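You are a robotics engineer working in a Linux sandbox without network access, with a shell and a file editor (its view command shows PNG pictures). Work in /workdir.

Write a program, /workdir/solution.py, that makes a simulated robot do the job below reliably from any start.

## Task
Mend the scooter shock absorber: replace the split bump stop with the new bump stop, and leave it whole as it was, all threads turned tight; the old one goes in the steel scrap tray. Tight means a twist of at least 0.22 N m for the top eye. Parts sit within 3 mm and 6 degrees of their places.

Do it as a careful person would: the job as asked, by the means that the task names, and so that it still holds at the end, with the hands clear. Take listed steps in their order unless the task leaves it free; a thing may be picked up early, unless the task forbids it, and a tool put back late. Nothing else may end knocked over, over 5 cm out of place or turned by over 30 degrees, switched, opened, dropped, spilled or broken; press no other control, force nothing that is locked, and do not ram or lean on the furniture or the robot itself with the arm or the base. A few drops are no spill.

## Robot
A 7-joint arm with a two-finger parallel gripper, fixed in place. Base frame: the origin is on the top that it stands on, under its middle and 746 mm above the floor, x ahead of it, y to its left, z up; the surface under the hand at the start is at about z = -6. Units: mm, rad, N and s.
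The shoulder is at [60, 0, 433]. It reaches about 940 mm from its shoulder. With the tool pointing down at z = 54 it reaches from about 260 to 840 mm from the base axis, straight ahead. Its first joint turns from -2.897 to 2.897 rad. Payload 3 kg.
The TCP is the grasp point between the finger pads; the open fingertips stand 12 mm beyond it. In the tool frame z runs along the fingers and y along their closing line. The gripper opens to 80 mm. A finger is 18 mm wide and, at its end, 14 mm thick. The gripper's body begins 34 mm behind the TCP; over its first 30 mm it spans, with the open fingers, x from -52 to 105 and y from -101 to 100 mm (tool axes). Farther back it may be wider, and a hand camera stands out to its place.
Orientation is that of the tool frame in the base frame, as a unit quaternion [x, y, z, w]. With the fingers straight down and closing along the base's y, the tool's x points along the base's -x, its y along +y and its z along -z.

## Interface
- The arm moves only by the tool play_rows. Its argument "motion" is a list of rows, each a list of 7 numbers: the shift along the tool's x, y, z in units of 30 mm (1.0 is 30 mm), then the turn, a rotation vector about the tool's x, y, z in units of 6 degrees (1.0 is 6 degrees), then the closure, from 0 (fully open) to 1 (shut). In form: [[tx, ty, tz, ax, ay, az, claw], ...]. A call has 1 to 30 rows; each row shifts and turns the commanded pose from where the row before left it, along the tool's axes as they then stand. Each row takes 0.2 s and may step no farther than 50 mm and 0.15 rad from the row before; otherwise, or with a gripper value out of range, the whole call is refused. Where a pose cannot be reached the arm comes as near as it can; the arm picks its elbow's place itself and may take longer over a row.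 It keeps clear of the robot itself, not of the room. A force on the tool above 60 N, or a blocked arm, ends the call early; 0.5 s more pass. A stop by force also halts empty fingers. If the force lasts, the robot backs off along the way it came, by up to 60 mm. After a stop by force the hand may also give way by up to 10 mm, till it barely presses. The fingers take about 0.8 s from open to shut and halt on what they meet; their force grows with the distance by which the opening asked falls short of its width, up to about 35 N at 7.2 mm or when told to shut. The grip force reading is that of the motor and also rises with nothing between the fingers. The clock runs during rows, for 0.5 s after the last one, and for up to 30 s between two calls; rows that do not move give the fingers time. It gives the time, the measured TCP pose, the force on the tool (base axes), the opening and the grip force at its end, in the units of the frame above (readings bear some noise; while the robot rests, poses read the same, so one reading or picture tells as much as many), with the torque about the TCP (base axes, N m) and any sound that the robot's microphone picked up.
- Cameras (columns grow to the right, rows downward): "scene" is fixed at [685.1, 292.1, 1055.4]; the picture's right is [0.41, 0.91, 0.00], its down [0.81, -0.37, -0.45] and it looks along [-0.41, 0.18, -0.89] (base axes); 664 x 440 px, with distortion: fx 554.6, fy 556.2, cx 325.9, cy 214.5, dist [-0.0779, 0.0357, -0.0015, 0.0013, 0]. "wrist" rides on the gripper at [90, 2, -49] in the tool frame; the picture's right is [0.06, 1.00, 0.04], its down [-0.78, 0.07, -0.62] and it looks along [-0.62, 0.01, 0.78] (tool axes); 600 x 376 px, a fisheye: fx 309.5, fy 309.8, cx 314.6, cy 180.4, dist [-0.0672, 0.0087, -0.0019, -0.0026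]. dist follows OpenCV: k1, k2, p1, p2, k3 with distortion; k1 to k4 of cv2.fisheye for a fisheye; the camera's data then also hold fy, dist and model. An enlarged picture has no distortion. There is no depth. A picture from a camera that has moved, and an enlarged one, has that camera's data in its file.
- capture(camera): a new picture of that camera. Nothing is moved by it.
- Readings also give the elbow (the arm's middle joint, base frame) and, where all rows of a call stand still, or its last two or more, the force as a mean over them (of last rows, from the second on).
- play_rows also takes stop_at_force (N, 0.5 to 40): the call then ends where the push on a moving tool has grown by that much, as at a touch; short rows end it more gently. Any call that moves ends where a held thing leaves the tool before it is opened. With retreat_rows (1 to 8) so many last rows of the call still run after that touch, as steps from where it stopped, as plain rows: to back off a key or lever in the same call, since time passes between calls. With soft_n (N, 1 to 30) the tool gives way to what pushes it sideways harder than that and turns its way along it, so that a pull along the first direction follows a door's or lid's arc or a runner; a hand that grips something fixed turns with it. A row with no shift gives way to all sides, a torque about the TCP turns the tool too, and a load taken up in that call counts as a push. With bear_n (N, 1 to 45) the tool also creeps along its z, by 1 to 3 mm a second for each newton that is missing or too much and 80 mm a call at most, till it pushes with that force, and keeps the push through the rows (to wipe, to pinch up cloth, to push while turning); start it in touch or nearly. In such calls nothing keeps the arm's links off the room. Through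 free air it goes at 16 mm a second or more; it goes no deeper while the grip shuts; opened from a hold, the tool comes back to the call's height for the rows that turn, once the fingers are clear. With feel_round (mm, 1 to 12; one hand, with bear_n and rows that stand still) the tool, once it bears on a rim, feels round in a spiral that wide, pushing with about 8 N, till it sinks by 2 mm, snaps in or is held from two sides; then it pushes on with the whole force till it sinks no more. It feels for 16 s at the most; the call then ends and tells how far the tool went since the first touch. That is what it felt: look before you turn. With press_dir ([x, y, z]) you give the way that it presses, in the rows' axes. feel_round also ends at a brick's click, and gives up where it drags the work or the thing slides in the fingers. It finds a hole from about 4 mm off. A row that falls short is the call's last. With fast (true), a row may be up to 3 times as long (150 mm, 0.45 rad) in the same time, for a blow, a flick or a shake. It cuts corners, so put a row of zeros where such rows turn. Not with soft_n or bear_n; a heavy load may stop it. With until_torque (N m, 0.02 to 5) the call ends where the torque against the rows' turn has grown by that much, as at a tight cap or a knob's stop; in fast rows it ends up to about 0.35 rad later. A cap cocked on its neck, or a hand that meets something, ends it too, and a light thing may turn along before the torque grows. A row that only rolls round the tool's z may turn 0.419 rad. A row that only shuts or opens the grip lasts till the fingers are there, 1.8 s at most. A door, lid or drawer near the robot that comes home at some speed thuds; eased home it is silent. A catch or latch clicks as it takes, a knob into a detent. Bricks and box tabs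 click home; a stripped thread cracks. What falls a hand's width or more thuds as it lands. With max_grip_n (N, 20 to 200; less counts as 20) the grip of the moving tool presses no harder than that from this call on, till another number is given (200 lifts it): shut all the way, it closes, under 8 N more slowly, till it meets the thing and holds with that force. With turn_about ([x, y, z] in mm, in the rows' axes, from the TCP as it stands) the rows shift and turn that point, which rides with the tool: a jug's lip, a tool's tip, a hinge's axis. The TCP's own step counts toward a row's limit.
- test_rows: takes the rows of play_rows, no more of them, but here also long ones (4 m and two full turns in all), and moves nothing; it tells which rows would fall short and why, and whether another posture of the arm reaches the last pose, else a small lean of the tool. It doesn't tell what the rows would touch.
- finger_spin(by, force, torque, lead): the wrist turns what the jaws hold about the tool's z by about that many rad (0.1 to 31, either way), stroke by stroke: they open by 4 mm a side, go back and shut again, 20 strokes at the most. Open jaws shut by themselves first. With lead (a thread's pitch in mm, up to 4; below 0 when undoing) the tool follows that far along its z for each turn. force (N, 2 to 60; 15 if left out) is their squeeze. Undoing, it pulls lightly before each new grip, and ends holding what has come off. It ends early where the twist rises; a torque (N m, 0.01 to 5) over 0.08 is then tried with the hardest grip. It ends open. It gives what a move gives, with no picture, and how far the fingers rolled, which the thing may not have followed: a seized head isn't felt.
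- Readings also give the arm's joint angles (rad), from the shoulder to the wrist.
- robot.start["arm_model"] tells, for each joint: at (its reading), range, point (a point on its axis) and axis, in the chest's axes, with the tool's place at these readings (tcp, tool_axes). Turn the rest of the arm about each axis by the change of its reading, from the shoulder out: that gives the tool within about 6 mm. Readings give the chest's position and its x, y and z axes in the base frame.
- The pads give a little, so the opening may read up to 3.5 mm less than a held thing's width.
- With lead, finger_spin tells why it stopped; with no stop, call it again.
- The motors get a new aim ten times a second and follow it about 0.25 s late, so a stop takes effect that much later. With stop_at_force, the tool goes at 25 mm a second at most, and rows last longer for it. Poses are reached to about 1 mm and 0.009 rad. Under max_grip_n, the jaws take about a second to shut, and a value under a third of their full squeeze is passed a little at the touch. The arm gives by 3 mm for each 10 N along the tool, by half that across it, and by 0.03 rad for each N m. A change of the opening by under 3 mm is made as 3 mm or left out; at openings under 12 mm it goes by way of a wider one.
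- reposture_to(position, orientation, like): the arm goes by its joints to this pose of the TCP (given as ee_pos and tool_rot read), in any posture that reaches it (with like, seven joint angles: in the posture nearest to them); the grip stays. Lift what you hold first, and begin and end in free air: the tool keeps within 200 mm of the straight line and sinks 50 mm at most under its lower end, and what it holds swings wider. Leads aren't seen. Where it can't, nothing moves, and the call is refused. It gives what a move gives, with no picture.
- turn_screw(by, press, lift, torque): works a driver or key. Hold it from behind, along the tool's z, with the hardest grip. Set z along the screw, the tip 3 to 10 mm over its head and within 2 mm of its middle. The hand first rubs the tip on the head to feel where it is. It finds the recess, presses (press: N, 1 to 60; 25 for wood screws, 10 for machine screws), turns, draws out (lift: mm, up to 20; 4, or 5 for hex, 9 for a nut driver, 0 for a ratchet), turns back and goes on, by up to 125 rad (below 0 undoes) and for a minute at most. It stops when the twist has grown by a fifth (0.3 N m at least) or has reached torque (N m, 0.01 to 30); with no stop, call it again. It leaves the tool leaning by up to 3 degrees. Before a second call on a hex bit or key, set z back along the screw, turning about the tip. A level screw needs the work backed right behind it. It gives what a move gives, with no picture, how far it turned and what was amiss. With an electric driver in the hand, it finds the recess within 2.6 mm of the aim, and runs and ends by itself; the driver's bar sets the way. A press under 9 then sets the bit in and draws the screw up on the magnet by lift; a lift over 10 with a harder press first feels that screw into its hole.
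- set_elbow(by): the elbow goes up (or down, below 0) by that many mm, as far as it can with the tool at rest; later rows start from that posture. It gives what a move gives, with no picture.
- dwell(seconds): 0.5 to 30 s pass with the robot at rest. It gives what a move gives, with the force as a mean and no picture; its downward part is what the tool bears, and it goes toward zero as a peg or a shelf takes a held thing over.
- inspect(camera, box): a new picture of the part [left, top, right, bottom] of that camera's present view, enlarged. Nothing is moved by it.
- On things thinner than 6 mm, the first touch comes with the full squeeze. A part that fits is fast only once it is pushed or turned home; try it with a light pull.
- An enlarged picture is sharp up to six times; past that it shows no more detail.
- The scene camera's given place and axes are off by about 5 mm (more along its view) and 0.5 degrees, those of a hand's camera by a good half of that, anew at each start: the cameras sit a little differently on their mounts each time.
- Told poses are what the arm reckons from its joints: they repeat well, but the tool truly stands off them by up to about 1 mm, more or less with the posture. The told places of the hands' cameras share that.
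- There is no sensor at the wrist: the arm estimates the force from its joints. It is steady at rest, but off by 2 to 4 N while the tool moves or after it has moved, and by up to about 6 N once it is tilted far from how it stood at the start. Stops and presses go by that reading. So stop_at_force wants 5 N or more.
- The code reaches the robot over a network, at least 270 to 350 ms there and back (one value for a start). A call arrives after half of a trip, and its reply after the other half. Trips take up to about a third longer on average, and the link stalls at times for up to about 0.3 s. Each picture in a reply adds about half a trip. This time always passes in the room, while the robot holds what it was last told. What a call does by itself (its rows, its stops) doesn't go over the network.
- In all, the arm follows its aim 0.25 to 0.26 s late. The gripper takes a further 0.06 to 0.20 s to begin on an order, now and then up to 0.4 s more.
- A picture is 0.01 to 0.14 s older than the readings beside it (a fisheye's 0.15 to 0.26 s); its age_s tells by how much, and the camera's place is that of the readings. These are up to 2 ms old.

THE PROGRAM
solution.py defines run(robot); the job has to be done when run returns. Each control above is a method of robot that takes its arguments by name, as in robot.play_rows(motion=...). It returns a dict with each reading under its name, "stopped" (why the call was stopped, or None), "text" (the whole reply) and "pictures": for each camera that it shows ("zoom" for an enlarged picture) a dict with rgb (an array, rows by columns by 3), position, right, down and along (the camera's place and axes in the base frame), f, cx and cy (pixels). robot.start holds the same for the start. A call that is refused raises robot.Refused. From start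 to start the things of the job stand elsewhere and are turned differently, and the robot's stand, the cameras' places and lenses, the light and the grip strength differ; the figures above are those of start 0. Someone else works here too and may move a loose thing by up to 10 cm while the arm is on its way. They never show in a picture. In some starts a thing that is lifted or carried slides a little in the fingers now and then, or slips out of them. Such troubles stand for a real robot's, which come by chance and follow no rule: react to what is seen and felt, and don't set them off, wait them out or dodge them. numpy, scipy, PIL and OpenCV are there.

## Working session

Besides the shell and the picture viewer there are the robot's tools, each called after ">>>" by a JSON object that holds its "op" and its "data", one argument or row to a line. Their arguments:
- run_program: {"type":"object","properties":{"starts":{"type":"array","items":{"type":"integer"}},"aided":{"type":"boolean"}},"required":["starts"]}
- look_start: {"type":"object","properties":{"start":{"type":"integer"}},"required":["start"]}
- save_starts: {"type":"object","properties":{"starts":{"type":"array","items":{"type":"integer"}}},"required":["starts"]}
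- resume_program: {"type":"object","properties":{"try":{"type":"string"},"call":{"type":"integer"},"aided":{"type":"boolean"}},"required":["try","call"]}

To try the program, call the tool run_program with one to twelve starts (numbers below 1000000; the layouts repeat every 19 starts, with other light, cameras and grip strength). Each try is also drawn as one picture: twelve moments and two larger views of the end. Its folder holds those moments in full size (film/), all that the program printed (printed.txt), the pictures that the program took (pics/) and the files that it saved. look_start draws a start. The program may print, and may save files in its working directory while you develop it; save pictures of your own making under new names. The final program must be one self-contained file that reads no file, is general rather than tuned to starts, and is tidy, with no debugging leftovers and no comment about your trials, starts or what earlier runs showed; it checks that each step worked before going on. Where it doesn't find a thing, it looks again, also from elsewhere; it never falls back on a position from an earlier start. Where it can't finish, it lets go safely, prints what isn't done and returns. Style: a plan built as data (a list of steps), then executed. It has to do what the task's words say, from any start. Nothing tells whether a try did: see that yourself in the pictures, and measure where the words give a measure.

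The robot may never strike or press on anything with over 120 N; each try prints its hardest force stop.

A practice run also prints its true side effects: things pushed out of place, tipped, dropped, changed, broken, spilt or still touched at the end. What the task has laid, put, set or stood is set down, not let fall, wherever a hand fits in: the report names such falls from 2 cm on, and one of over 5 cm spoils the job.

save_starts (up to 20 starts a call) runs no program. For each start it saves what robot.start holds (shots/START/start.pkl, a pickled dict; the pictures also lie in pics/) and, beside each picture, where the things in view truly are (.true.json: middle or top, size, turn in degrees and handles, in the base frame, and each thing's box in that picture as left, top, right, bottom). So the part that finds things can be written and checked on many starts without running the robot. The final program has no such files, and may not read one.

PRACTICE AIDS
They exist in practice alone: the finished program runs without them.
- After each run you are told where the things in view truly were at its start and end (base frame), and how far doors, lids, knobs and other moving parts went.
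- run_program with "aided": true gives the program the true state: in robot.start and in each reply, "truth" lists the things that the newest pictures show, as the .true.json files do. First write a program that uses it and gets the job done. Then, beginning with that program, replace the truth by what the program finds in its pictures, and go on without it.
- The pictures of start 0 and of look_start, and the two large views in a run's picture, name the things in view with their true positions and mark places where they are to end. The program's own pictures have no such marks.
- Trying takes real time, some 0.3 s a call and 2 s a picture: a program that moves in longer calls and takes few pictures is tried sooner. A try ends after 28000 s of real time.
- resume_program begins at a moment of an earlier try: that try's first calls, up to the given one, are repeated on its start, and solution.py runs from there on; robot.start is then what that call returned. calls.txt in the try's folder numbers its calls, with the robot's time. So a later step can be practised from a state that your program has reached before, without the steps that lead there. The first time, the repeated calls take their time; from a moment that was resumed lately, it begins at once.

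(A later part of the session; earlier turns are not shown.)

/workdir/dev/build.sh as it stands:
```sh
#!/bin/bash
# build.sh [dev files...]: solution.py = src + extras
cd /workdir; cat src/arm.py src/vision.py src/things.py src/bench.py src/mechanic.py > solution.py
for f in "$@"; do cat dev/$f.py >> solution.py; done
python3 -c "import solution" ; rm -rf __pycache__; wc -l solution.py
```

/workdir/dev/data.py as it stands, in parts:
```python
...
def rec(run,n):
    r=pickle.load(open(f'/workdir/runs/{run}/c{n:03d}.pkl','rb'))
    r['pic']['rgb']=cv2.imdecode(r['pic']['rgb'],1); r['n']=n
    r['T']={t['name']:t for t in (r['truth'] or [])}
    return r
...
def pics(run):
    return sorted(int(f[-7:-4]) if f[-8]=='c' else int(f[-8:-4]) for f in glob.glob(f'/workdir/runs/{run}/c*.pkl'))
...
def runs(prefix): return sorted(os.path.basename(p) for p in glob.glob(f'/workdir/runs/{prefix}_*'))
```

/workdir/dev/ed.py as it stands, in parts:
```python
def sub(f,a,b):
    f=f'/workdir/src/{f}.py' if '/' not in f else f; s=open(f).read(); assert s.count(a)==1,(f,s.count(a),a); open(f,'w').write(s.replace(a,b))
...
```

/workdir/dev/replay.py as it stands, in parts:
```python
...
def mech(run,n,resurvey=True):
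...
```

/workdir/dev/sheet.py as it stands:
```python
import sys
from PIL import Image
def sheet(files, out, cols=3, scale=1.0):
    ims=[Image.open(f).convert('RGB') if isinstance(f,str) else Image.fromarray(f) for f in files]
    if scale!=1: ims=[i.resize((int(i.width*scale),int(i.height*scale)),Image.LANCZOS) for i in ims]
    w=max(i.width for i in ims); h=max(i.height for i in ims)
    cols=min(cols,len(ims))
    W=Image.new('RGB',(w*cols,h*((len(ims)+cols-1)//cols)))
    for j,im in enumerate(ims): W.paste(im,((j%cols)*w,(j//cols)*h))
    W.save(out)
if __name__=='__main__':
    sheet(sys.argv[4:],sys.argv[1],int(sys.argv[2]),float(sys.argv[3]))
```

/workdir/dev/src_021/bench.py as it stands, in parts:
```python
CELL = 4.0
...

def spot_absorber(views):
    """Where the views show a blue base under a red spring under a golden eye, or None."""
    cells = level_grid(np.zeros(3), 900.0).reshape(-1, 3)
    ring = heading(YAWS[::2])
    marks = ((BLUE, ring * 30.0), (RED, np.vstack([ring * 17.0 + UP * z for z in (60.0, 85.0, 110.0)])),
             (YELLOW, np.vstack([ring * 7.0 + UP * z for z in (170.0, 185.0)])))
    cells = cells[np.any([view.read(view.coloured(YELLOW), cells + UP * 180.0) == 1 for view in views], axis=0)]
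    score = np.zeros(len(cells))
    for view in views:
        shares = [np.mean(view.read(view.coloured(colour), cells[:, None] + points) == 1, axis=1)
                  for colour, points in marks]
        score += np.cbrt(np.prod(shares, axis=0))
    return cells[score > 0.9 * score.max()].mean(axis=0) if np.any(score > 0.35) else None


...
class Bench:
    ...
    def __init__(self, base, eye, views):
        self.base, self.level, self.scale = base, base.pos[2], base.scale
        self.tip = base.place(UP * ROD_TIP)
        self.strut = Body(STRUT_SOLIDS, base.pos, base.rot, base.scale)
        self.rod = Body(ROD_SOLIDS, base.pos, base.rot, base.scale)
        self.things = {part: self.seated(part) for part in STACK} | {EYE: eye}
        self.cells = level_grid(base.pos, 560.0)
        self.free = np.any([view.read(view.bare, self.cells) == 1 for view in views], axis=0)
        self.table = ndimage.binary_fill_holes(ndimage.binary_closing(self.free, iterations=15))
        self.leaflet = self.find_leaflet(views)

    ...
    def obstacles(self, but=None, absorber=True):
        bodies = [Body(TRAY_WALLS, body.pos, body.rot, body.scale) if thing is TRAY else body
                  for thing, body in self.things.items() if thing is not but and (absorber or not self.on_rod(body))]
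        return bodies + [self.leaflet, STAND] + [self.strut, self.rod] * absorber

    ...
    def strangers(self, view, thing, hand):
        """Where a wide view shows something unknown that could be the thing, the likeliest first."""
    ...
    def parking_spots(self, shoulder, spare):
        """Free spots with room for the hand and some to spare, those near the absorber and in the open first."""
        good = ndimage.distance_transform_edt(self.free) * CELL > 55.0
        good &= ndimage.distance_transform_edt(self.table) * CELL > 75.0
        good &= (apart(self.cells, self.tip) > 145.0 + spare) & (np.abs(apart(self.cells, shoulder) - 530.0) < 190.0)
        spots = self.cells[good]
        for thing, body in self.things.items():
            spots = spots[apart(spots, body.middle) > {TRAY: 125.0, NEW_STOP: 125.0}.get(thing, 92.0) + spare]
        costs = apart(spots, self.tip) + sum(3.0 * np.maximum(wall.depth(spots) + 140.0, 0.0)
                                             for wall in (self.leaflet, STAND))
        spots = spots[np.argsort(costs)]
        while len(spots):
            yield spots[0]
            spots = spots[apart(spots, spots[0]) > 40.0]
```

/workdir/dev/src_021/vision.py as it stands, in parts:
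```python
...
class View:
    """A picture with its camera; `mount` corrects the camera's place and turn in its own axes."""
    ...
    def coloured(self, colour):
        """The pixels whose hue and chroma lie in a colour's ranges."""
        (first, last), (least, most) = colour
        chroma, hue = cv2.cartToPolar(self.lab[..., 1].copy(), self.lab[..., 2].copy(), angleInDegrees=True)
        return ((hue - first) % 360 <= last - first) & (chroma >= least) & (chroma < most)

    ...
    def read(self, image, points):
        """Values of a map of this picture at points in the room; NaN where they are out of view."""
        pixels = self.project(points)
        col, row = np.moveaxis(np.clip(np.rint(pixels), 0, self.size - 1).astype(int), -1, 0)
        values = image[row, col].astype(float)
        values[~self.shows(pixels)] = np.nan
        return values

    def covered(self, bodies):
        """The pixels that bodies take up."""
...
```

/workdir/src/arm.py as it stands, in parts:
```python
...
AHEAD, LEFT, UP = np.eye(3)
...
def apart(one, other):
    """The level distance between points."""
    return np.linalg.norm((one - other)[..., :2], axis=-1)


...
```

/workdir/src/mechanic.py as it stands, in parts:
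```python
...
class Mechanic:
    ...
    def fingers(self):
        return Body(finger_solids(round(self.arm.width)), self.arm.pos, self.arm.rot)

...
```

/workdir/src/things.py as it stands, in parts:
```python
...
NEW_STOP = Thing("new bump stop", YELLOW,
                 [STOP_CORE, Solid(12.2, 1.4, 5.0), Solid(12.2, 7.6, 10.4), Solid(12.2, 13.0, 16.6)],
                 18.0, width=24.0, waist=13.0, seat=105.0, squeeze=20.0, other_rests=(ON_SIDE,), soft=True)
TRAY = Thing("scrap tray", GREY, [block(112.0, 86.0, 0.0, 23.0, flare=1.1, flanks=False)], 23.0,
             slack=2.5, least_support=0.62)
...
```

```bash
cd /workdir && sed -n 26,56p runs/035_start0/log.txt | cut -c1-150; sed -n 112,140p runs/035_start0/log.txt | cut -c1-150; cat dev/replay.py dev/v.py
```

```text
   # STEP find the scrap tray and the new bump stop call 21 free_run 0.0
   # > take_stock scrap tray new bump stop
22 [14] t=55 p=[277.4,509.4,399.7] y=-113.3 tl=28.5 F=[-0.7,0.2,0.3] Tz=0.26 w=79.9 g=0 
23 pic wrist wrist
24 pic wrist zoom
   # TABLE new bump stop err [-0.5,-0.6,1.0] yaw -0.1 tilt 0.0 (0.79, 0.85) true [250,476,3] yaw 123 tilt 0
25 [9] t=59 p=[287.1,277.0,399.4] y=-113.3 tl=28.7 F=[-0.3,1.3,1.5] Tz=0.33 w=79.9 g=0 
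26 pic wrist wrist
27 pic wrist zoom
   # TABLE scrap tray NONE unseen
28 pic wrist zoom
   # TABLE scrap tray NONE unseen
29 pic wrist zoom
   # TABLE new bump stop err [0.6,-1.5,1.1] yaw -0.9 tilt 0.0 (0.81, 0.97) true [250,476,3] yaw 123 tilt 0
30 [13] t=66 p=[219.1,371.7,400.3] y=160.8 tl=28.7 F=[-0.3,1.0,0.0] Tz=0.13 w=79.9 g=0 
31 pic wrist wrist
32 [11] t=69 p=[481.6,323.9,399.6] y=-159.2 tl=28.7 F=[0.3,0.7,1.3] Tz=0.2 w=79.9 g=0 
33 pic wrist wrist
34 [18] t=75 p=[3.1,528.7,400.1] y=-67.4 tl=28.7 F=[-1.4,1.8,0.9] Tz=0.29 w=79.9 g=0 
35 pic wrist wrist
36 [11] t=78 p=[219.0,371.8,400.1] y=-27.4 tl=28.5 F=[-1.0,-0.5,1.0] Tz=0.18 w=79.9 g=0 
37 pic wrist wrist
38 [14] t=83 p=[203.5,335.3,399.9] y=58.9 tl=0.1 F=[-0.8,1.7,0.0] Tz=0.14 w=79.9 g=0 
39 pic wrist wrist
   # FAILED in take_stock the scrap tray was not found
   # STEPFAIL find the scrap tray and the new bump stop the scrap tray was not found
   # > recover
40 [1] t=84 p=[203.4,335.3,400.0] y=58.8 tl=0.1 F=[-0.8,1.7,0.1] Tz=0.15 w=79.9 g=0 
41 [1] t=85 p=[203.4,335.2,399.9] y=58.8 tl=0.1 F=[-0.8,1.7,0.1] Tz=0.15 w=79.9 g=0 
42 reposture_toposition=[202.73753702434067,334.77548307347644,400.0] like=[0.564,0.035,0.595,2.714,-0.052,0.401,0.365] orientation=[-0.55146370497094
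   # STEP find the scrap tray and the new bump stop call 42 free_run 0.0
   # STEP find the scrap tray and the new bump stop call 82 free_run 0.0
   # > take_stock scrap tray new bump stop
83 [8] t=165 p=[277.2,509.1,399.5] y=-113.3 tl=28.4 F=[-0.4,1.1,0.3] Tz=0.42 w=79.9 g=0 
84 pic wrist wrist
85 pic wrist zoom
   # TABLE new bump stop err [-0.0,0.3,0.9] yaw -0.3 tilt 0.0 (0.8, 0.86) true [250,476,3] yaw 123 tilt 0
86 [9] t=169 p=[286.5,277.1,399.1] y=-113.2 tl=28.5 F=[-0.4,1.2,0.7] Tz=0.25 w=79.9 g=0 
87 pic wrist wrist
88 pic wrist zoom
   # TABLE scrap tray err [324.0,732.6,5.8] yaw 30.1 tilt 0.0 (0.63, 1.0) unseen
89 [13] t=174 p=[218.9,371.5,399.8] y=161.1 tl=28.6 F=[-0.3,0.4,-0.5] Tz=0.02 w=79.9 g=0 
90 pic wrist wrist
91 pic wrist zoom
   # TABLE scrap tray NONE unseen
92 [11] t=179 p=[481.9,324.4,400.1] y=-159.1 tl=28.6 F=[-0.2,2.6,1.0] Tz=0.39 w=79.9 g=0 
93 pic wrist wrist
94 pic wrist zoom
   # TABLE scrap tray NONE unseen
95 [18] t=184 p=[3.2,528.9,400.3] y=-67.2 tl=28.5 F=[-0.5,1.6,0.1] Tz=0.16 w=79.9 g=0 
96 pic wrist wrist
97 pic wrist zoom
   # TABLE scrap tray NONE unseen
98 [11] t=189 p=[218.6,371.5,399.6] y=-27.4 tl=28.6 F=[-0.2,-0.3,0.6] Tz=0.29 w=79.9 g=0 
99 pic wrist wrist
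100 pic wrist zoom
   # TABLE scrap tray NONE unseen
101 [14] t=194 p=[203.0,334.6,400.1] y=59.1 tl=0.2 F=[-0.8,1.1,-1.4] Tz=0.18 w=79.9 g=0 
102 pic wrist wrist
   # STEP unscrew the top eye call 102 free_run 0.0
from data import *
g=lib(*ALL); globals().update({k:v for k,v in g.items() if k[0]!='_' and k!='run'})
np.set_printoptions(precision=1,suppress=True,linewidth=200)
THINGS={t.name:t for t in (*STACK,NEW_STOP,TRAY)}; TN={'scrap tray':'steel scrap tray'}
class Rb: pass
_c={}
def mech(run,n,resurvey=True):
    rb=Rb(); rb.start=pickle.load(open(f'/workdir/runs/{run}/start.pk','rb')); m=Mechanic(rb)
    fs=sorted(glob.glob(f'/workdir/runs/{run}/state*.pk'),key=lambda f:int(re.findall(r'\d+',f)[-1])); fs=[f for f in fs if int(re.findall(r'\d+',f)[-1])<=n] or fs[:1]
    st=pickle.load(open(fs[-1],'rb'))
    if resurvey and run not in _c:
        rs=[rec(run,k) for k in pics(run)[3:9]]
        base,eye,mount=measure_absorber([r['pic'] for r in rs],Body(BASE_SOLIDS,*st['base']))
        z=[float(re.search(r'p=\[.*?,.*?,(.*?)\]',l)[1]) for l in open(f'/workdir/runs/{run}/log.txt') if 'touch' in l and 'p=' in l][0]
        e=UP*(z-FINGERTIP-eye.place(UP*EYE.height)[2]); mount[:3]+=e@View(rs[0]['pic']).axes; _c[run]=(base.moved(e),mount)
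    base,m.mount=_c[run] if resurvey else (Body(BASE_SOLIDS,*st['base']),st['mount'])
    B=m.bench=Bench.__new__(Bench); B.base,B.level,B.scale=base,base.pos[2],base.scale; B.tip=base.place(UP*ROD_TIP)
    B.strut=Body(STRUT_SOLIDS,base.pos,base.rot,base.scale); B.rod=Body(ROD_SOLIDS,base.pos,base.rot,base.scale)
    B.things={THINGS[k]:Body(THINGS[k].solids,*v) for k,v in st['things'].items()}; B.cells=level_grid(base.pos,560.); sh=B.cells.shape[:2]
    B.free,B.table=(np.unpackbits(st[k])[:sh[0]*sh[1]].reshape(sh)>0 for k in('free','table')); B.leaflet=Body(LEAFLET_SOLIDS,*st['leaflet'])
    r=rec(run,n); m.arm.reading=dict(ee_pos=r['pos'],tool_rot=r['quat'],width=r['width']); m.arm.aim_pos,m.arm.aim_rot=m.arm.pos,m.arm.rot; m.enlarge=lambda *a:r['pic']
    return m,r
def ask(run,a):
    m,r=mech(run,a['n']); th=THINGS[a['thing']]; exp=None
    if a['tag']=='TABLE': b=m.find_on_table(th,a['extra'])
    elif a['tag']=='ROD': b=m.find_on_rod(th,bool(a['extra']))
    else:
        m.part,m.held=th,Body(th.solids,*a['extra'],m.bench.scale); exp=m.held.moved(m.arm.pos,m.arm.rot)
        h0=m.held; m.find_in_hand(); b=None if m.held is h0 else m.held.moved(m.arm.pos,m.arm.rot)
    t=r['T'].get(TN.get(th.name,th.name)); o=dict(run=run,n=a['n'],tag=a['tag'],thing=th.name,b=b,t=t,m=m,r=r,exp=exp,err=None,dt=None)
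    if b is not None and t:
        o['err']=(b.place(UP*th.height/2)-t['centre'])@hand_rot(hand_yaw(m.arm.rot)); tl=np.degrees(np.arccos(np.clip(b.axis[2],-1,1)))
        o['dt']=min(abs(tl-t['tilt']),abs(180-tl-t['tilt']) if th.reversible else 999)
    return o
def draw(o):
    v=View(o['r']['pic'],o['m'].mount); im=o['r']['pic']['rgb'].copy(); scr=[o['m'].fingers()]
    if o['exp'] is not None: im=overlay(g,im,v,[o['exp']],scr,(0,0,255)); im=overlay(g,im,v,scr,(),(255,0,255))
    if o['b'] is not None: im=overlay(g,im,v,[o['b']],scr)
    cv2.putText(im,f"{o['run']} {o['n']} {o['thing']}",(5,22),0,.75,(255,0,0),2); return im
"""v.py RUN n n n [RUN n ...] : show recorded pictures"""
from data import *
ims=[]
for a in sys.argv[1:]:
    if '_' in a: run=a
    else: im=rec(run,int(a))['pic']['rgb'].copy(); cv2.putText(im,f'{run} {a}',(5,20),0,.6,(255,0,0),2); ims.append(im)
if os.path.exists('/workdir/dev/a.png'): os.remove('/workdir/dev/a.png')
sheet(ims,'/workdir/dev/a.png',int(os.environ.get('C',4)),float(os.environ.get('S',.7)))
```

```bash
cd /workdir/dev && C=3 S=.85 python3 v.py 035_start0 23 26 31 33 35 37 39 27 88 && ls ../runs/035_start0/film | head -3
```

```text
00_0s.png
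01_27s.png
02_55s.png
```

View /workdir/dev/a.png

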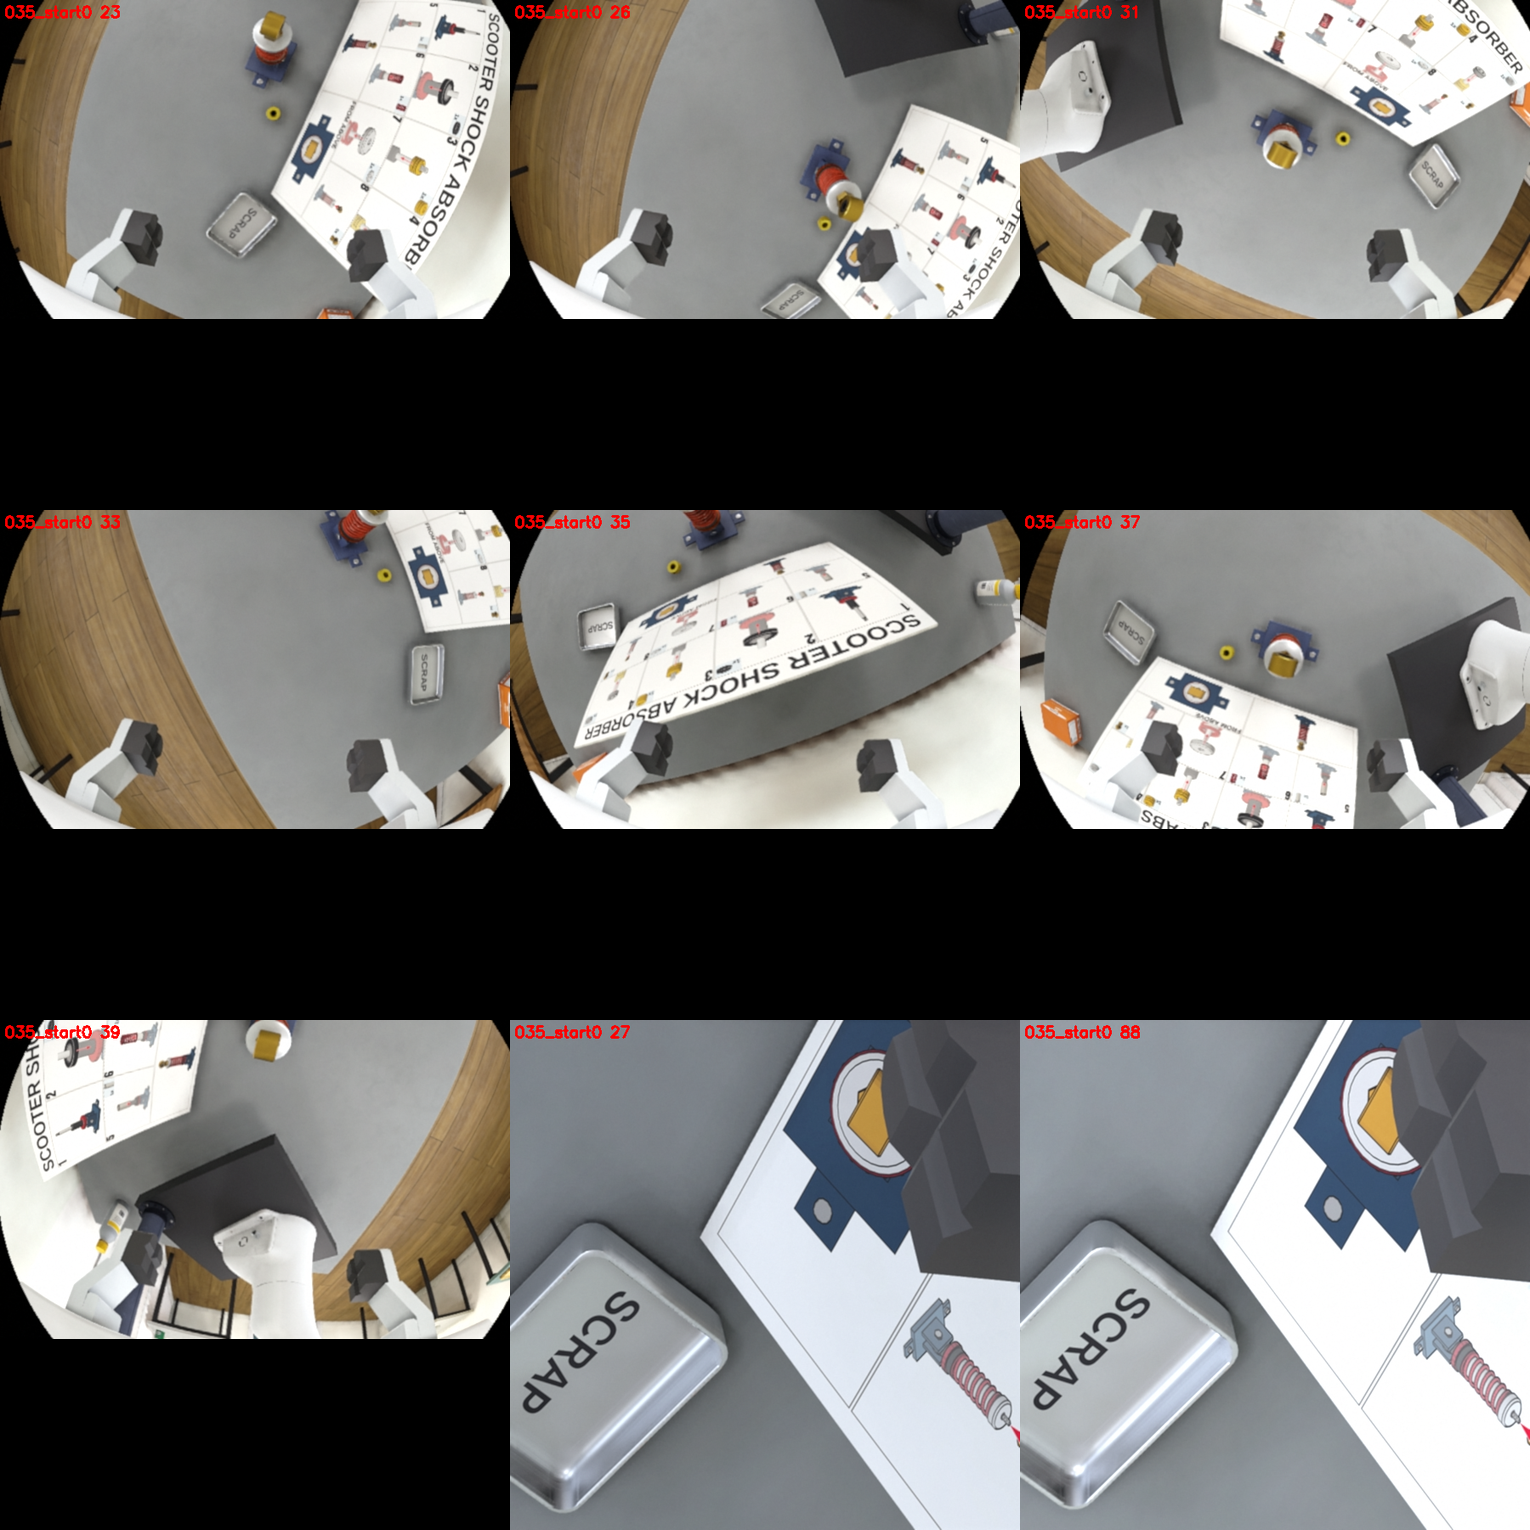

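```bash
cd /workdir/dev && cat > t42.py <<'E'
"""t42.py RUN n.. : table masks and tray candidates"""
from replay import *
run=sys.argv[1]; ims=[]
for n in map(int,sys.argv[2:]):
    m,r=mech(run,n,False); B=m.bench; v=View(r['pic'],m.mount); thing=TRAY
    known = v.covered(B.obstacles(but=thing) + [m.fingers()])
    shown = v.coloured(thing.colour) & ~v.bare & ~ndimage.binary_dilation(known, iterations=2)
    p=v.read(shown,B.cells+UP*11.5)==1
    im=np.dstack([p*255,B.table*110+B.free*60,(v.read(v.bare,B.cells)==1)*200]).astype(np.uint8)
    ims.append(cv2.resize(im,None,fx=1.7,fy=1.7,interpolation=cv2.INTER_NEAREST)); print(n,B.strangers(v,TRAY,m.fingers())[:3].tolist())
cv2.imwrite('a.png',np.hstack(ims)[...,::-1])
E
python3 t42.py 035_start0 23 31 33; cat data.py | head -50
```

```text
23 []
31 []
33 []
import pickle, re, sys, glob, os
import numpy as np, cv2
sys.path.insert(0,'/workdir/dev')
from sheet import sheet
def lib(*names):
    g={'__name__':'lib'}
    for n in names: exec(compile(open(f'/workdir/src/{n}.py').read(),n+'.py','exec'),g)
    return g
def rec(run,n):
    r=pickle.load(open(f'/workdir/runs/{run}/c{n:03d}.pkl','rb'))
    r['pic']['rgb']=cv2.imdecode(r['pic']['rgb'],1); r['n']=n
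    r['T']={t['name']:t for t in (r['truth'] or [])}
    return r
def tagged(run,tag):
    out=[];n=None
    for l in open(f'/workdir/runs/{run}/log.txt'):
        m=re.match(r'(\d+) pic',l)
        if m: n=int(m[1])
        if l.strip()=='# zoom '+tag: out.append(rec(run,n))
    return out
def overlay(g,rgb,view,bodies,screens=(),col=(0,255,0)):
    im=np.ascontiguousarray(rgb).copy()
    for b in bodies:
        _,px,nm=g['drawn'](view,b,screens)
        for p,n in zip(px,nm):
            t=n[::-1]*[1,-1]*1.5
            if np.abs(p).max()<5000: cv2.line(im,tuple(np.rint((p-t)*16).astype(int).tolist()),tuple(np.rint((p+t)*16).astype(int).tolist()),col,1,cv2.LINE_AA,4)
    return im
RUNS=['008_start0']+[f'011_start{i}' for i in (1,2,6,8,9,14,16,26)]
def pics(run):
    return sorted(int(f[-7:-4]) if f[-8]=='c' else int(f[-8:-4]) for f in glob.glob(f'/workdir/runs/{run}/c*.pkl'))
def stream(run,name):
    out=[]
    with open(f'/workdir/runs/{run}/{name}.pk','rb') as f:
        while True:
            try: out.append(pickle.load(f))
            except EOFError: return out
ALL=('arm','vision','things','bench','mechanic')
def runs(prefix): return sorted(os.path.basename(p) for p in glob.glob(f'/workdir/runs/{prefix}_*'))
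```

View /workdir/dev/a.png

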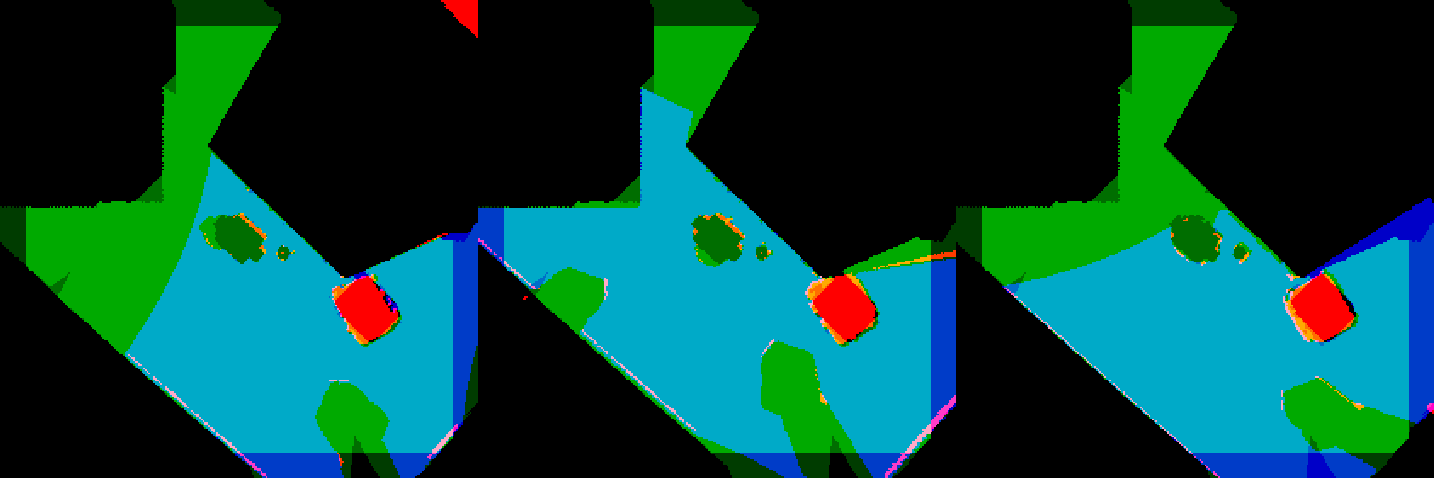

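```bash
cd /workdir/dev && cat ed.py && python3 - <<'E'
p='/workdir/src/bench.py'; s=open(p).read()
old="""        self.table = ndimage.binary_fill_holes(ndimage.binary_closing(self.free, iterations=15))
"""
new="""        self.table = ndimage.binary_fill_holes(inside(inside(~self.free) < 90.0) >= 90.0)
"""
assert old in s; s=s.replace(old,new)
s=s.replace('''def spot_absorber(views):''','''def inside(cells):
    """How far each cell of a grid lies inside the marked ones."""
    return ndimage.distance_transform_edt(cells) * CELL


def spot_absorber(views):''')
old='''        good = ndimage.distance_transform_edt(self.free) * CELL > 55.0
        good &= ndimage.distance_transform_edt(self.table) * CELL > 75.0
'''
assert old in s; s=s.replace(old,'''        good = (inside(self.free) > 55.0) & (inside(self.table) > 75.0)
''')
open(p,'w').write(s)
E
grep -n "inside" ../src/*.py | cut -c1-140
cat > t43.py <<'E'
"""rank of the true tray / new stop among the candidates in the first wide views, old and new table mask"""
from replay import *
for pre in sys.argv[1:]:
  for run in runs(pre):
    try:
        ns=pics(run); wide=[n for n in ns[:16] if rec(run,n)['kind']=='wrist'][:5]
        T={}
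        for n in ns[:16]: T={**rec(run,n)['T'],**T}
        m,r=mech(run,wide[3],False)
    except Exception as e: continue
    B=m.bench; old=B.table; new=ndimage.binary_fill_holes(inside(inside(~B.free)<90.)>=90.); out=[]
    for tab in (old,new):
      s=''
      for th in (TRAY,NEW_STOP):
        for n in wide[:3]:
            m,r=mech(run,n,False); m.bench.table=tab; v=View(r['pic'],m.mount); c=m.bench.strangers(v,th,m.fingers())
            t=T.get(TN.get(th.name,th.name)); t=np.array(t['centre'] if t else T['scrap']['top']); k=np.flatnonzero(apart(c,t)<22)
            s+=str(k[0]) if len(k) else '-'
        s+=' '
      out.append(s)
    print(run[:3]+run[9:].rjust(6),'|'.join(out),end=' ;  ')
E
python3 t43.py 035 034 021 019 017 | fold -w 150
```

```text
def sub(f,a,b):
    f=f'/workdir/src/{f}.py' if '/' not in f else f; s=open(f).read(); assert s.count(a)==1,(f,s.count(a),a); open(f,'w').write(s.replace(a,b))
def meth(f,name,new):
    """replace a method or function (from its def to the next thing at the same or lower indent)"""
    import re
    f=f'/workdir/src/{f}.py'; s=open(f).read(); ms=list(re.finditer(rf'^( *)def {name}\(.*\n(?:(?:\1 +.*)?\n)*',s,re.M)); assert len(ms)==1,(name,len(ms))
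    m=ms[0]; old=m[0]; tail=old[len(old.rstrip('\n')):]; open(f,'w').write(s[:m.start()]+new.strip('\n')+tail+s[m.end():] if new else s[:m.start()]+s[m.end():])
../src/bench.py:12:def inside(cells):
../src/bench.py:13:    """How far each cell of a grid lies inside the marked ones."""
../src/bench.py:66:        self.table = ndimage.binary_fill_holes(inside(inside(~self.free) < 90.0) >= 90.0)
../src/bench.py:149:        good = (inside(self.free) > 55.0) & (inside(self.table) > 75.0)
../src/vision.py:76:        inside = np.all((pixels > margin) & (pixels < self.size - 1 - margin), axis=-1)
../src/vision.py:78:            inside &= np.linalg.norm(pixels - self.centre, axis=-1) < 0.97 * self.focal[0] - margin
../src/vision.py:79:        return inside
../src/vision.py:191:        """About how deep points lie inside the body; negative outside."""
035     0 --- 000 |000 103  ;  035    34 000 020 |000 132  ;  035    58 0-0 010 |0-0 010  ;  034 11082 00- 000 |00- 000  ;  034   218 000 000 |000 000
  ;  034   238 000 0-0 |000 1-1  ;  034   281 000 000 |000 000  ;  034   294 00- 000 |01- 000  ;  034    33 000 000 |000 110  ;  034   332 000 000 |00
0 000  ;  034    34 000 020 |000 132  ;  034   370 000 020 |000 131  ;  034   389 000 010 |000 021  ;  034  7078 000 0-0 |000 1-3  ;  021    42 000 00
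0 |000 000  ;  021    45 000 00- |000 00-  ;  021    47 00- 000 |00- 000  ;  021    51 000 000 |000 000  ;  021    52 000 000 |000 000  ;  021    53 0
00 000 |000 000  ;  021    54 000 000 |010 000  ;  021    55 0-0 000 |0-0 000  ;  021    56 000 000 |000 001  ;  021    57 0-0 000 |0-0 000  ;  021   
 58 0-0 010 |0-0 010  ;  021    59 000 010 |000 010  ;  019    39 0-0 010 |0-0 010  ;  019    40 000 010 |000 121  ;  019    41 000 010 |000 020  ;  0
19    42 000 000 |000 000  ;  019    43 00- 000 |00- 000  ;  019    44 000 000 |000 000  ;  019    45 000 00- |000 00-  ;  019    46 0-0 000 |0-0 000 
 ;  019    47 00- 000 |00- 000  ;  019    48 000 0-0 |000 1-0  ;  019    49 00- 000 |00- 000  ;  019    50 000 000 |100 000  ;  
```

```bash
cd /workdir/dev && cat > t44.py <<'E'
from replay import *
ims=[]
for run in ('035_start0','034_start34','034_start7078','019_start50'):
    ns=pics(run); wide=[n for n in ns[:16] if rec(run,n)['kind']=='wrist'][:5]
    m,r=mech(run,wide[3],False); B=m.bench; new=ndimage.binary_fill_holes(inside(inside(~B.free)<90.)>=90.)
    im=np.dstack([(new&~B.table)*200,B.table*110+B.free*60,B.free*0]).astype(np.uint8)
    for n in wide[:3]:
        m,r=mech(run,n,False); m.bench.table=new
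        for th,col in ((NEW_STOP,(255,255,0)),(TRAY,(255,255,255))):
          for c in m.bench.strangers(View(r['pic'],m.mount),th,m.fingers())[:4]:
            k=((c-B.cells[0,0])/CELL).astype(int); cv2.circle(im,(int(k[1]),int(k[0])),4,col,1)
    ims.append(im)
cv2.imwrite('a.png',np.hstack(ims)[...,::-1])
E
python3 t44.py
```

```text
(no output)
```

View /workdir/dev/a.png

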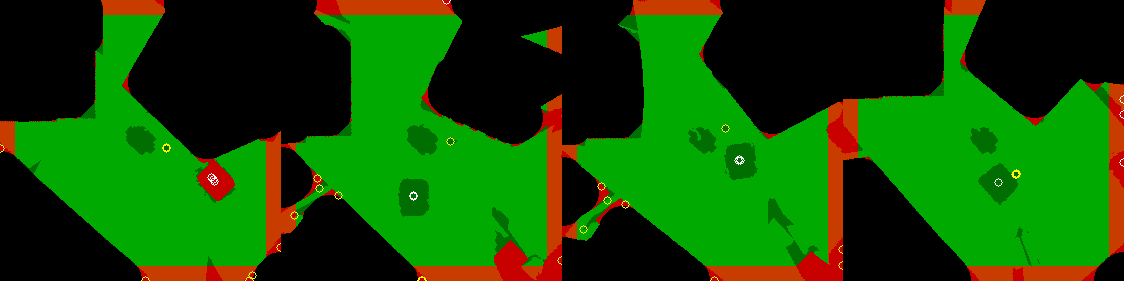

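```bash
cd /workdir/dev && python3 - <<'E'
from ed import *
sub('bench',"""        self.table = ndimage.binary_fill_holes(inside(inside(~self.free) < 90.0) >= 90.0)
""","""        bridged = inside(inside(~self.free) < 80.0) >= 80.0
        self.table = ndimage.binary_fill_holes(bridged) & (apart(self.cells, base.pos) < 510.0)
""")
s=open('t43.py').read().replace("ndimage.binary_fill_holes(inside(inside(~B.free)<90.)>=90.)","ndimage.binary_fill_holes(inside(inside(~B.free)<80.)>=80.)&(apart(B.cells,B.base.pos)<510)"); open('t43.py','w').write(s)
E
python3 t43.py 035 034 021 019 | fold -w 150
```

```text
035     0 --- 000 |000 000  ;  035    34 000 020 |000 011  ;  035    58 0-0 010 |0-0 010  ;  034 11082 00- 000 |00- 000  ;  034   218 000 000 |000 000
  ;  034   238 000 0-0 |000 0-0  ;  034   281 000 000 |000 000  ;  034   294 00- 000 |00- 000  ;  034    33 000 000 |000 000  ;  034   332 000 000 |00
0 000  ;  034    34 000 020 |000 011  ;  034   370 000 020 |000 011  ;  034   389 000 010 |000 011  ;  034  7078 000 0-0 |000 0-1  ;  021    42 000 00
0 |000 000  ;  021    45 000 00- |000 00-  ;  021    47 00- 000 |00- 000  ;  021    51 000 000 |000 000  ;  021    52 000 000 |000 000  ;  021    53 0
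00 000 |000 000  ;  021    54 000 000 |000 000  ;  021    55 0-0 000 |0-0 000  ;  021    56 000 000 |000 000  ;  021    57 0-0 000 |0-0 000  ;  021   
 58 0-0 010 |0-0 010  ;  021    59 000 010 |000 010  ;  019    39 0-0 010 |0-0 010  ;  019    40 000 010 |000 011  ;  019    41 000 010 |000 010  ;  0
19    42 000 000 |000 000  ;  019    43 00- 000 |00- 000  ;  019    44 000 000 |000 000  ;  019    45 000 00- |000 00-  ;  019    46 0-0 000 |0-0 000 
 ;  019    47 00- 000 |00- 000  ;  019    48 000 0-0 |000 0-0  ;  019    49 00- 000 |00- 000  ;  019    50 000 000 |000 000  ;  
```

```bash
cd /workdir && cat > dev/probe.py <<'E'

PLAN = PLAN[:3]
E
cat > dev/t45.sh <<'E'
#!/bin/bash
# survey + spares summary
for d in /workdir/runs/$1_*; do echo -n "${d##*start}: "; grep "SURVEY err" $d/log.txt | sed 's/.*err//; s/yaw.*leaflet/lf/' | tr '\n' ' '; grep "# TABLE" $d/log.txt | sed 's/.*TABLE scrap tray/T/; s/.*TABLE new bump stop/N/; s/ err / /; s/ yaw[^(]*(\([0-9.]*\).*/ \1/; s/ NONE.*/-/; s/,[-0-9.]*\]/]/' | tr '\n' ' '; grep -c "STEPFAIL\|CRASH" $d/log.txt; done
E
chmod +x dev/t45.sh; dev/build.sh logger hooks probe
```

```text
1558 solution.py
```

>>> {"op": "run_program", "data": {
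  "starts": [0,100,101,102,103,104,105,106,107,108,109,110],
  "aided": true
}}

```text
start 0: the program ran to its end; ended at 62 s after 29 calls; force stops 0; side effects: none; picture: runs/036_start0/film.png
truly, at the start (base frame, mm): spring seat middle [219.0, 372.0, 61.0], turned 49.0 degrees; new bump stop middle [250.0, 476.0, 3.0], turned 123.0 degrees; dust sleeve middle [219.0, 372.0, 101.0], turned 49.0 degrees; coil spring middle [219.0, 372.0, 106.0], turned 49.0 degrees; top plate middle [219.0, 372.0, 151.0], turned 49.0 degrees; top eye middle [219.0, 372.0, 181.0], turned 49.0 degrees; scrap top [381.0, 664.0, -3.0], turned 31.0 degrees
truly, at the end (base frame, mm): spring seat middle [219.0, 372.0, 61.0], turned 49.0 degrees; new bump stop middle [250.0, 476.0, 3.0], turned 123.0 degrees; coil spring middle [219.0, 372.0, 106.0], turned 49.0 degrees; top plate middle [219.0, 372.0, 151.0], turned 49.0 degrees; top eye middle [219.0, 372.0, 181.0], turned 49.0 degrees; scrap top [381.0, 664.0, -3.0], turned 31.0 degrees
The shock absorber is mended.

start 100: the program ran to its end; ended at 60 s after 29 calls; force stops 0; side effects: none; picture: runs/036_start100/film.png
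truly, at the start (base frame, mm): spring seat middle [303.0, 276.0, 55.0], turned 39.0 degrees; new bump stop middle [433.0, 443.0, -1.0], turned -39.0 degrees; dust sleeve middle [303.0, 276.0, 93.0], turned 39.0 degrees; coil spring middle [303.0, 276.0, 97.0], turned 39.0 degrees; top plate middle [303.0, 276.0, 140.0], turned 39.0 degrees; top eye middle [303.0, 276.0, 169.0], turned 39.0 degrees; scrap top [532.0, 337.0, -6.0], turned 9.0 degrees; steel scrap tray middle [532.0, 337.0, 2.0], turned 9.0 degrees
truly, at the end (base frame, mm): spring seat middle [303.0, 276.0, 55.0], turned 39.0 degrees; new bump stop middle [433.0, 443.0, -1.0], turned -39.0 degrees; dust sleeve middle [303.0, 276.0, 93.0], turned 39.0 degrees; coil spring middle [303.0, 276.0, 97.0], turned 39.0 degrees; top plate middle [303.0, 276.0, 140.0], turned 39.0 degrees; top eye middle [303.0, 276.0, 169.0], turned 39.0 degrees; scrap top [532.0, 337.0, -6.0], turned 9.0 degrees
The shock absorber is mended.

start 101: the program ran to its end; ended at 59 s after 30 calls; force stops 0; side effects: none; picture: runs/036_start101/film.png
truly, at the start (base frame, mm): spring seat middle [277.0, 506.0, 60.0], turned 41.0 degrees; new bump stop middle [293.0, 442.0, 3.0], turned -140.0 degrees; dust sleeve middle [277.0, 506.0, 99.0], turned 41.0 degrees; coil spring middle [277.0, 506.0, 103.0], turned 41.0 degrees; top plate middle [277.0, 506.0, 148.0], turned 41.0 degrees; top eye middle [277.0, 506.0, 177.0], turned 41.0 degrees; scrap top [418.0, 668.0, -2.0], turned -105.0 degrees
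truly, at the end (base frame, mm): spring seat middle [277.0, 506.0, 60.0], turned 41.0 degrees; new bump stop middle [293.0, 442.0, 3.0], turned -140.0 degrees; dust sleeve middle [277.0, 506.0, 99.0], turned 41.0 degrees; coil spring middle [277.0, 506.0, 103.0], turned 41.0 degrees; top plate middle [277.0, 506.0, 148.0], turned 41.0 degrees; top eye middle [277.0, 506.0, 177.0], turned 41.0 degrees; scrap top [418.0, 668.0, -2.0], turned -105.0 degrees
The shock absorber is mended.

start 102: the program ran to its end; ended at 61 s after 29 calls; force stops 0; side effects: none; picture: runs/036_start102/film.png
truly, at the start (base frame, mm): spring seat middle [196.0, 340.0, 56.0], turned 43.0 degrees; new bump stop middle [445.0, 502.0, 4.0], turned -142.0 degrees; coil spring middle [196.0, 340.0, 97.0], turned 43.0 degrees; top plate middle [196.0, 340.0, 139.0], turned 43.0 degrees; top eye middle [196.0, 340.0, 167.0], turned 27.0 degrees; scrap top [294.0, 271.0, -1.0], turned 54.0 degrees
truly, at the end (base frame, mm): spring seat middle [196.0, 340.0, 56.0], turned 43.0 degrees; new bump stop middle [445.0, 502.0, 4.0], turned -142.0 degrees; coil spring middle [196.0, 340.0, 97.0], turned 43.0 degrees; top plate middle [196.0, 340.0, 139.0], turned 43.0 degrees; top eye middle [196.0, 340.0, 167.0], turned 27.0 degrees; scrap top [294.0, 271.0, -1.0], turned 54.0 degrees; steel scrap tray middle [294.0, 271.0, 7.0], turned 54.0 degrees
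The shock absorber is mended.

start 103: the program ran to its end; ended at 59 s after 29 calls; force stops 0; side effects: none; picture: runs/036_start103/film.png
truly, at the start (base frame, mm): spring seat middle [262.0, 387.0, 58.0], turned 50.0 degrees; new bump stop middle [426.0, 481.0, 6.0], turned -125.0 degrees; coil spring middle [262.0, 387.0, 98.0], turned 50.0 degrees; top plate middle [262.0, 387.0, 138.0], turned 50.0 degrees; top eye middle [262.0, 387.0, 165.0], turned 50.0 degrees; scrap top [493.0, 593.0, 1.0], turned -64.0 degrees; leaflet middle [146.0, 604.0, 127.0], turned 59.0 degrees
truly, at the end (base frame, mm): spring seat middle [262.0, 387.0, 58.0], turned 50.0 degrees; new bump stop middle [426.0, 481.0, 6.0], turned -125.0 degrees; coil spring middle [262.0, 387.0, 98.0], turned 50.0 degrees; top plate middle [262.0, 387.0, 138.0], turned 50.0 degrees; top eye middle [262.0, 387.0, 165.0], turned 50.0 degrees; scrap top [493.0, 593.0, 1.0], turned -64.0 degrees
The shock absorber is mended.

start 104: the program ran to its end; ended at 61 s after 30 calls; force stops 0; side effects: none; picture: runs/036_start104/film.png
truly, at the start (base frame, mm): spring seat middle [105.0, 429.0, 61.0], turned 50.0 degrees; new bump stop middle [100.0, 572.0, 4.0], turned -43.0 degrees; dust sleeve middle [105.0, 429.0, 100.0], turned 50.0 degrees; coil spring middle [105.0, 429.0, 104.0], turned 50.0 degrees; top plate middle [105.0, 429.0, 148.0], turned 50.0 degrees; top eye middle [105.0, 429.0, 177.0], turned 50.0 degrees; scrap top [328.0, 579.0, -1.0], turned -154.0 degrees; leaflet middle [-61.0, 594.0, 139.0], turned 49.0 degrees
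truly, at the end (base frame, mm): spring seat middle [105.0, 429.0, 61.0], turned 50.0 degrees; new bump stop middle [100.0, 572.0, 4.0], turned -43.0 degrees; dust sleeve middle [105.0, 429.0, 100.0], turned 50.0 degrees; coil spring middle [105.0, 429.0, 104.0], turned 50.0 degrees; top plate middle [105.0, 429.0, 148.0], turned 50.0 degrees; top eye middle [105.0, 429.0, 177.0], turned 50.0 degrees; scrap top [328.0, 579.0, -1.0], turned -154.0 degrees
The shock absorber is mended.

start 105: the program ran to its end; ended at 65 s after 32 calls; force stops 0; side effects: none; picture: runs/036_start105/film.png
truly, at the start (base frame, mm): spring seat middle [146.0, 421.0, 57.0], turned 51.0 degrees; new bump stop middle [99.0, 514.0, 3.0], turned -153.0 degrees; dust sleeve middle [146.0, 421.0, 95.0], turned 51.0 degrees; coil spring middle [146.0, 421.0, 99.0], turned 51.0 degrees; top plate middle [146.0, 421.0, 141.0], turned 51.0 degrees; top eye middle [146.0, 421.0, 169.0], turned 51.0 degrees; scrap top [228.0, 568.0, -2.0], turned -173.0 degrees; steel scrap tray middle [228.0, 568.0, 6.0], turned -173.0 degrees; leaflet middle [-89.0, 622.0, 130.0], turned 39.0 degrees
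truly, at the end (base frame, mm): spring seat middle [146.0, 421.0, 57.0], turned 51.0 degrees; new bump stop middle [99.0, 514.0, 3.0], turned -153.0 degrees; dust sleeve middle [146.0, 421.0, 95.0], turned 51.0 degrees; coil spring middle [146.0, 421.0, 99.0], turned 51.0 degrees; top plate middle [146.0, 421.0, 141.0], turned 51.0 degrees; top eye middle [146.0, 421.0, 169.0], turned 51.0 degrees; scrap top [228.0, 568.0, -2.0], turned -173.0 degrees; steel scrap tray middle [228.0, 568.0, 6.0], turned -173.0 degrees; leaflet middle [-89.0, 622.0, 130.0], turned 39.0 degrees
The shock absorber is mended.

start 106: the program ran to its end; ended at 220 s after 101 calls; force stops 0; side effects: none; picture: runs/036_start106/film.png
truly, at the start (base frame, mm): spring seat middle [308.0, 398.0, 54.0], turned 42.0 degrees; new bump stop middle [455.0, 569.0, 1.0], turned -102.0 degrees; coil spring middle [308.0, 398.0, 95.0], turned 42.0 degrees; top plate middle [308.0, 398.0, 136.0], turned 42.0 degrees; top eye middle [308.0, 398.0, 163.0], turned 42.0 degrees; scrap top [522.0, 509.0, -4.0], turned -45.0 degrees; steel scrap tray middle [522.0, 509.0, 5.0], turned -45.0 degrees
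truly, at the end (base frame, mm): spring seat middle [308.0, 398.0, 54.0], turned 42.0 degrees; new bump stop middle [455.0, 569.0, 1.0], turned -102.0 degrees; coil spring middle [308.0, 398.0, 95.0], turned 42.0 degrees; top plate middle [308.0, 398.0, 136.0], turned 42.0 degrees; top eye middle [308.0, 398.0, 163.0], turned 42.0 degrees; scrap top [522.0, 509.0, -4.0], turned -45.0 degrees
survey the absorber and the table: the leaflet was not seen
survey the absorber and the table: the leaflet was not seen
survey the absorber and the table: the leaflet was not seen
The shock absorber is mended.

start 107: the program ran to its end; ended at 57 s after 29 calls; force stops 0; side effects: none; picture: runs/036_start107/film.png
truly, at the start (base frame, mm): spring seat middle [299.0, 352.0, 54.0], turned 41.0 degrees; new bump stop middle [434.0, 483.0, 1.0], turned -74.0 degrees; dust sleeve middle [299.0, 352.0, 92.0], turned 41.0 degrees; coil spring middle [299.0, 352.0, 95.0], turned 41.0 degrees; top plate middle [299.0, 352.0, 137.0], turned 41.0 degrees; top eye middle [299.0, 352.0, 165.0], turned 41.0 degrees; scrap top [473.0, 409.0, -4.0], turned 41.0 degrees; leaflet middle [46.0, 467.0, 115.0], turned 51.0 degrees
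truly, at the end (base frame, mm): spring seat middle [299.0, 352.0, 54.0], turned 41.0 degrees; new bump stop middle [434.0, 483.0, 1.0], turned -74.0 degrees; dust sleeve middle [299.0, 352.0, 92.0], turned 41.0 degrees; coil spring middle [299.0, 352.0, 95.0], turned 41.0 degrees; top plate middle [299.0, 352.0, 137.0], turned 41.0 degrees; top eye middle [299.0, 352.0, 165.0], turned 41.0 degrees; scrap top [473.0, 409.0, -4.0], turned 41.0 degrees
The shock absorber is mended.

start 108: the program ran to its end; ended at 60 s after 29 calls; force stops 0; side effects: none; picture: runs/036_start108/film.png
truly, at the start (base frame, mm): spring seat middle [320.0, 455.0, 55.0], turned 43.0 degrees; new bump stop middle [223.0, 361.0, 2.0], turned -1.0 degrees; dust sleeve middle [320.0, 455.0, 92.0], turned 43.0 degrees; coil spring middle [320.0, 455.0, 95.0], turned 43.0 degrees; top plate middle [320.0, 455.0, 137.0], turned 43.0 degrees; top eye middle [320.0, 455.0, 165.0], turned 170.0 degrees; scrap top [438.0, 600.0, -2.0], turned -104.0 degrees; leaflet middle [135.0, 682.0, 128.0], turned 51.0 degrees
truly, at the end (base frame, mm): spring seat middle [320.0, 455.0, 55.0], turned 43.0 degrees; new bump stop middle [223.0, 361.0, 2.0], turned -1.0 degrees; coil spring middle [320.0, 455.0, 95.0], turned 43.0 degrees; top plate middle [320.0, 455.0, 137.0], turned 43.0 degrees; top eye middle [320.0, 455.0, 165.0], turned 170.0 degrees; scrap top [438.0, 600.0, -2.0], turned -104.0 degrees
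The shock absorber is mended.

start 109: the program ran to its end; ended at 58 s after 29 calls; force stops 0; side effects: none; picture: runs/036_start109/film.png
truly, at the start (base frame, mm): spring seat middle [240.0, 497.0, 61.0], turned 49.0 degrees; new bump stop middle [482.0, 552.0, 1.0], turned -89.0 degrees; coil spring middle [240.0, 497.0, 107.0], turned 49.0 degrees; top plate middle [240.0, 497.0, 154.0], turned 49.0 degrees; top eye middle [240.0, 497.0, 185.0], turned 49.0 degrees; scrap top [366.0, 648.0, -5.0], turned -180.0 degrees; leaflet middle [130.0, 704.0, 123.0], turned 47.0 degrees
truly, at the end (base frame, mm): spring seat middle [240.0, 497.0, 61.0], turned 49.0 degrees; new bump stop middle [482.0, 552.0, 1.0], turned -89.0 degrees; coil spring middle [240.0, 497.0, 107.0], turned 49.0 degrees; top plate middle [240.0, 497.0, 154.0], turned 49.0 degrees; top eye middle [240.0, 497.0, 185.0], turned 49.0 degrees; scrap top [366.0, 648.0, -5.0], turned -180.0 degrees
The shock absorber is mended.

start 110: the program ran to its end; ended at 62 s after 29 calls; force stops 0; side effects: none; picture: runs/036_start110/film.png
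truly, at the start (base frame, mm): spring seat middle [156.0, 461.0, 65.0], turned 46.0 degrees; new bump stop middle [161.0, 577.0, 6.0], turned -152.0 degrees; coil spring middle [156.0, 461.0, 110.0], turned 46.0 degrees; top plate middle [156.0, 461.0, 156.0], turned 46.0 degrees; top eye middle [156.0, 461.0, 186.0], turned 46.0 degrees; scrap top [384.0, 424.0, 0.0], turned -178.0 degrees; leaflet middle [10.0, 685.0, 125.0], turned 67.0 degrees
truly, at the end (base frame, mm): spring seat middle [156.0, 461.0, 65.0], turned 46.0 degrees; new bump stop middle [161.0, 577.0, 6.0], turned -152.0 degrees; coil spring middle [156.0, 461.0, 110.0], turned 46.0 degrees; top plate middle [156.0, 461.0, 156.0], turned 46.0 degrees; top eye middle [156.0, 461.0, 186.0], turned 46.0 degrees; scrap top [384.0, 424.0, 0.0], turned -178.0 degrees; steel scrap tray middle [384.0, 424.0, 8.0], turned -178.0 degrees
The shock absorber is mended.
```

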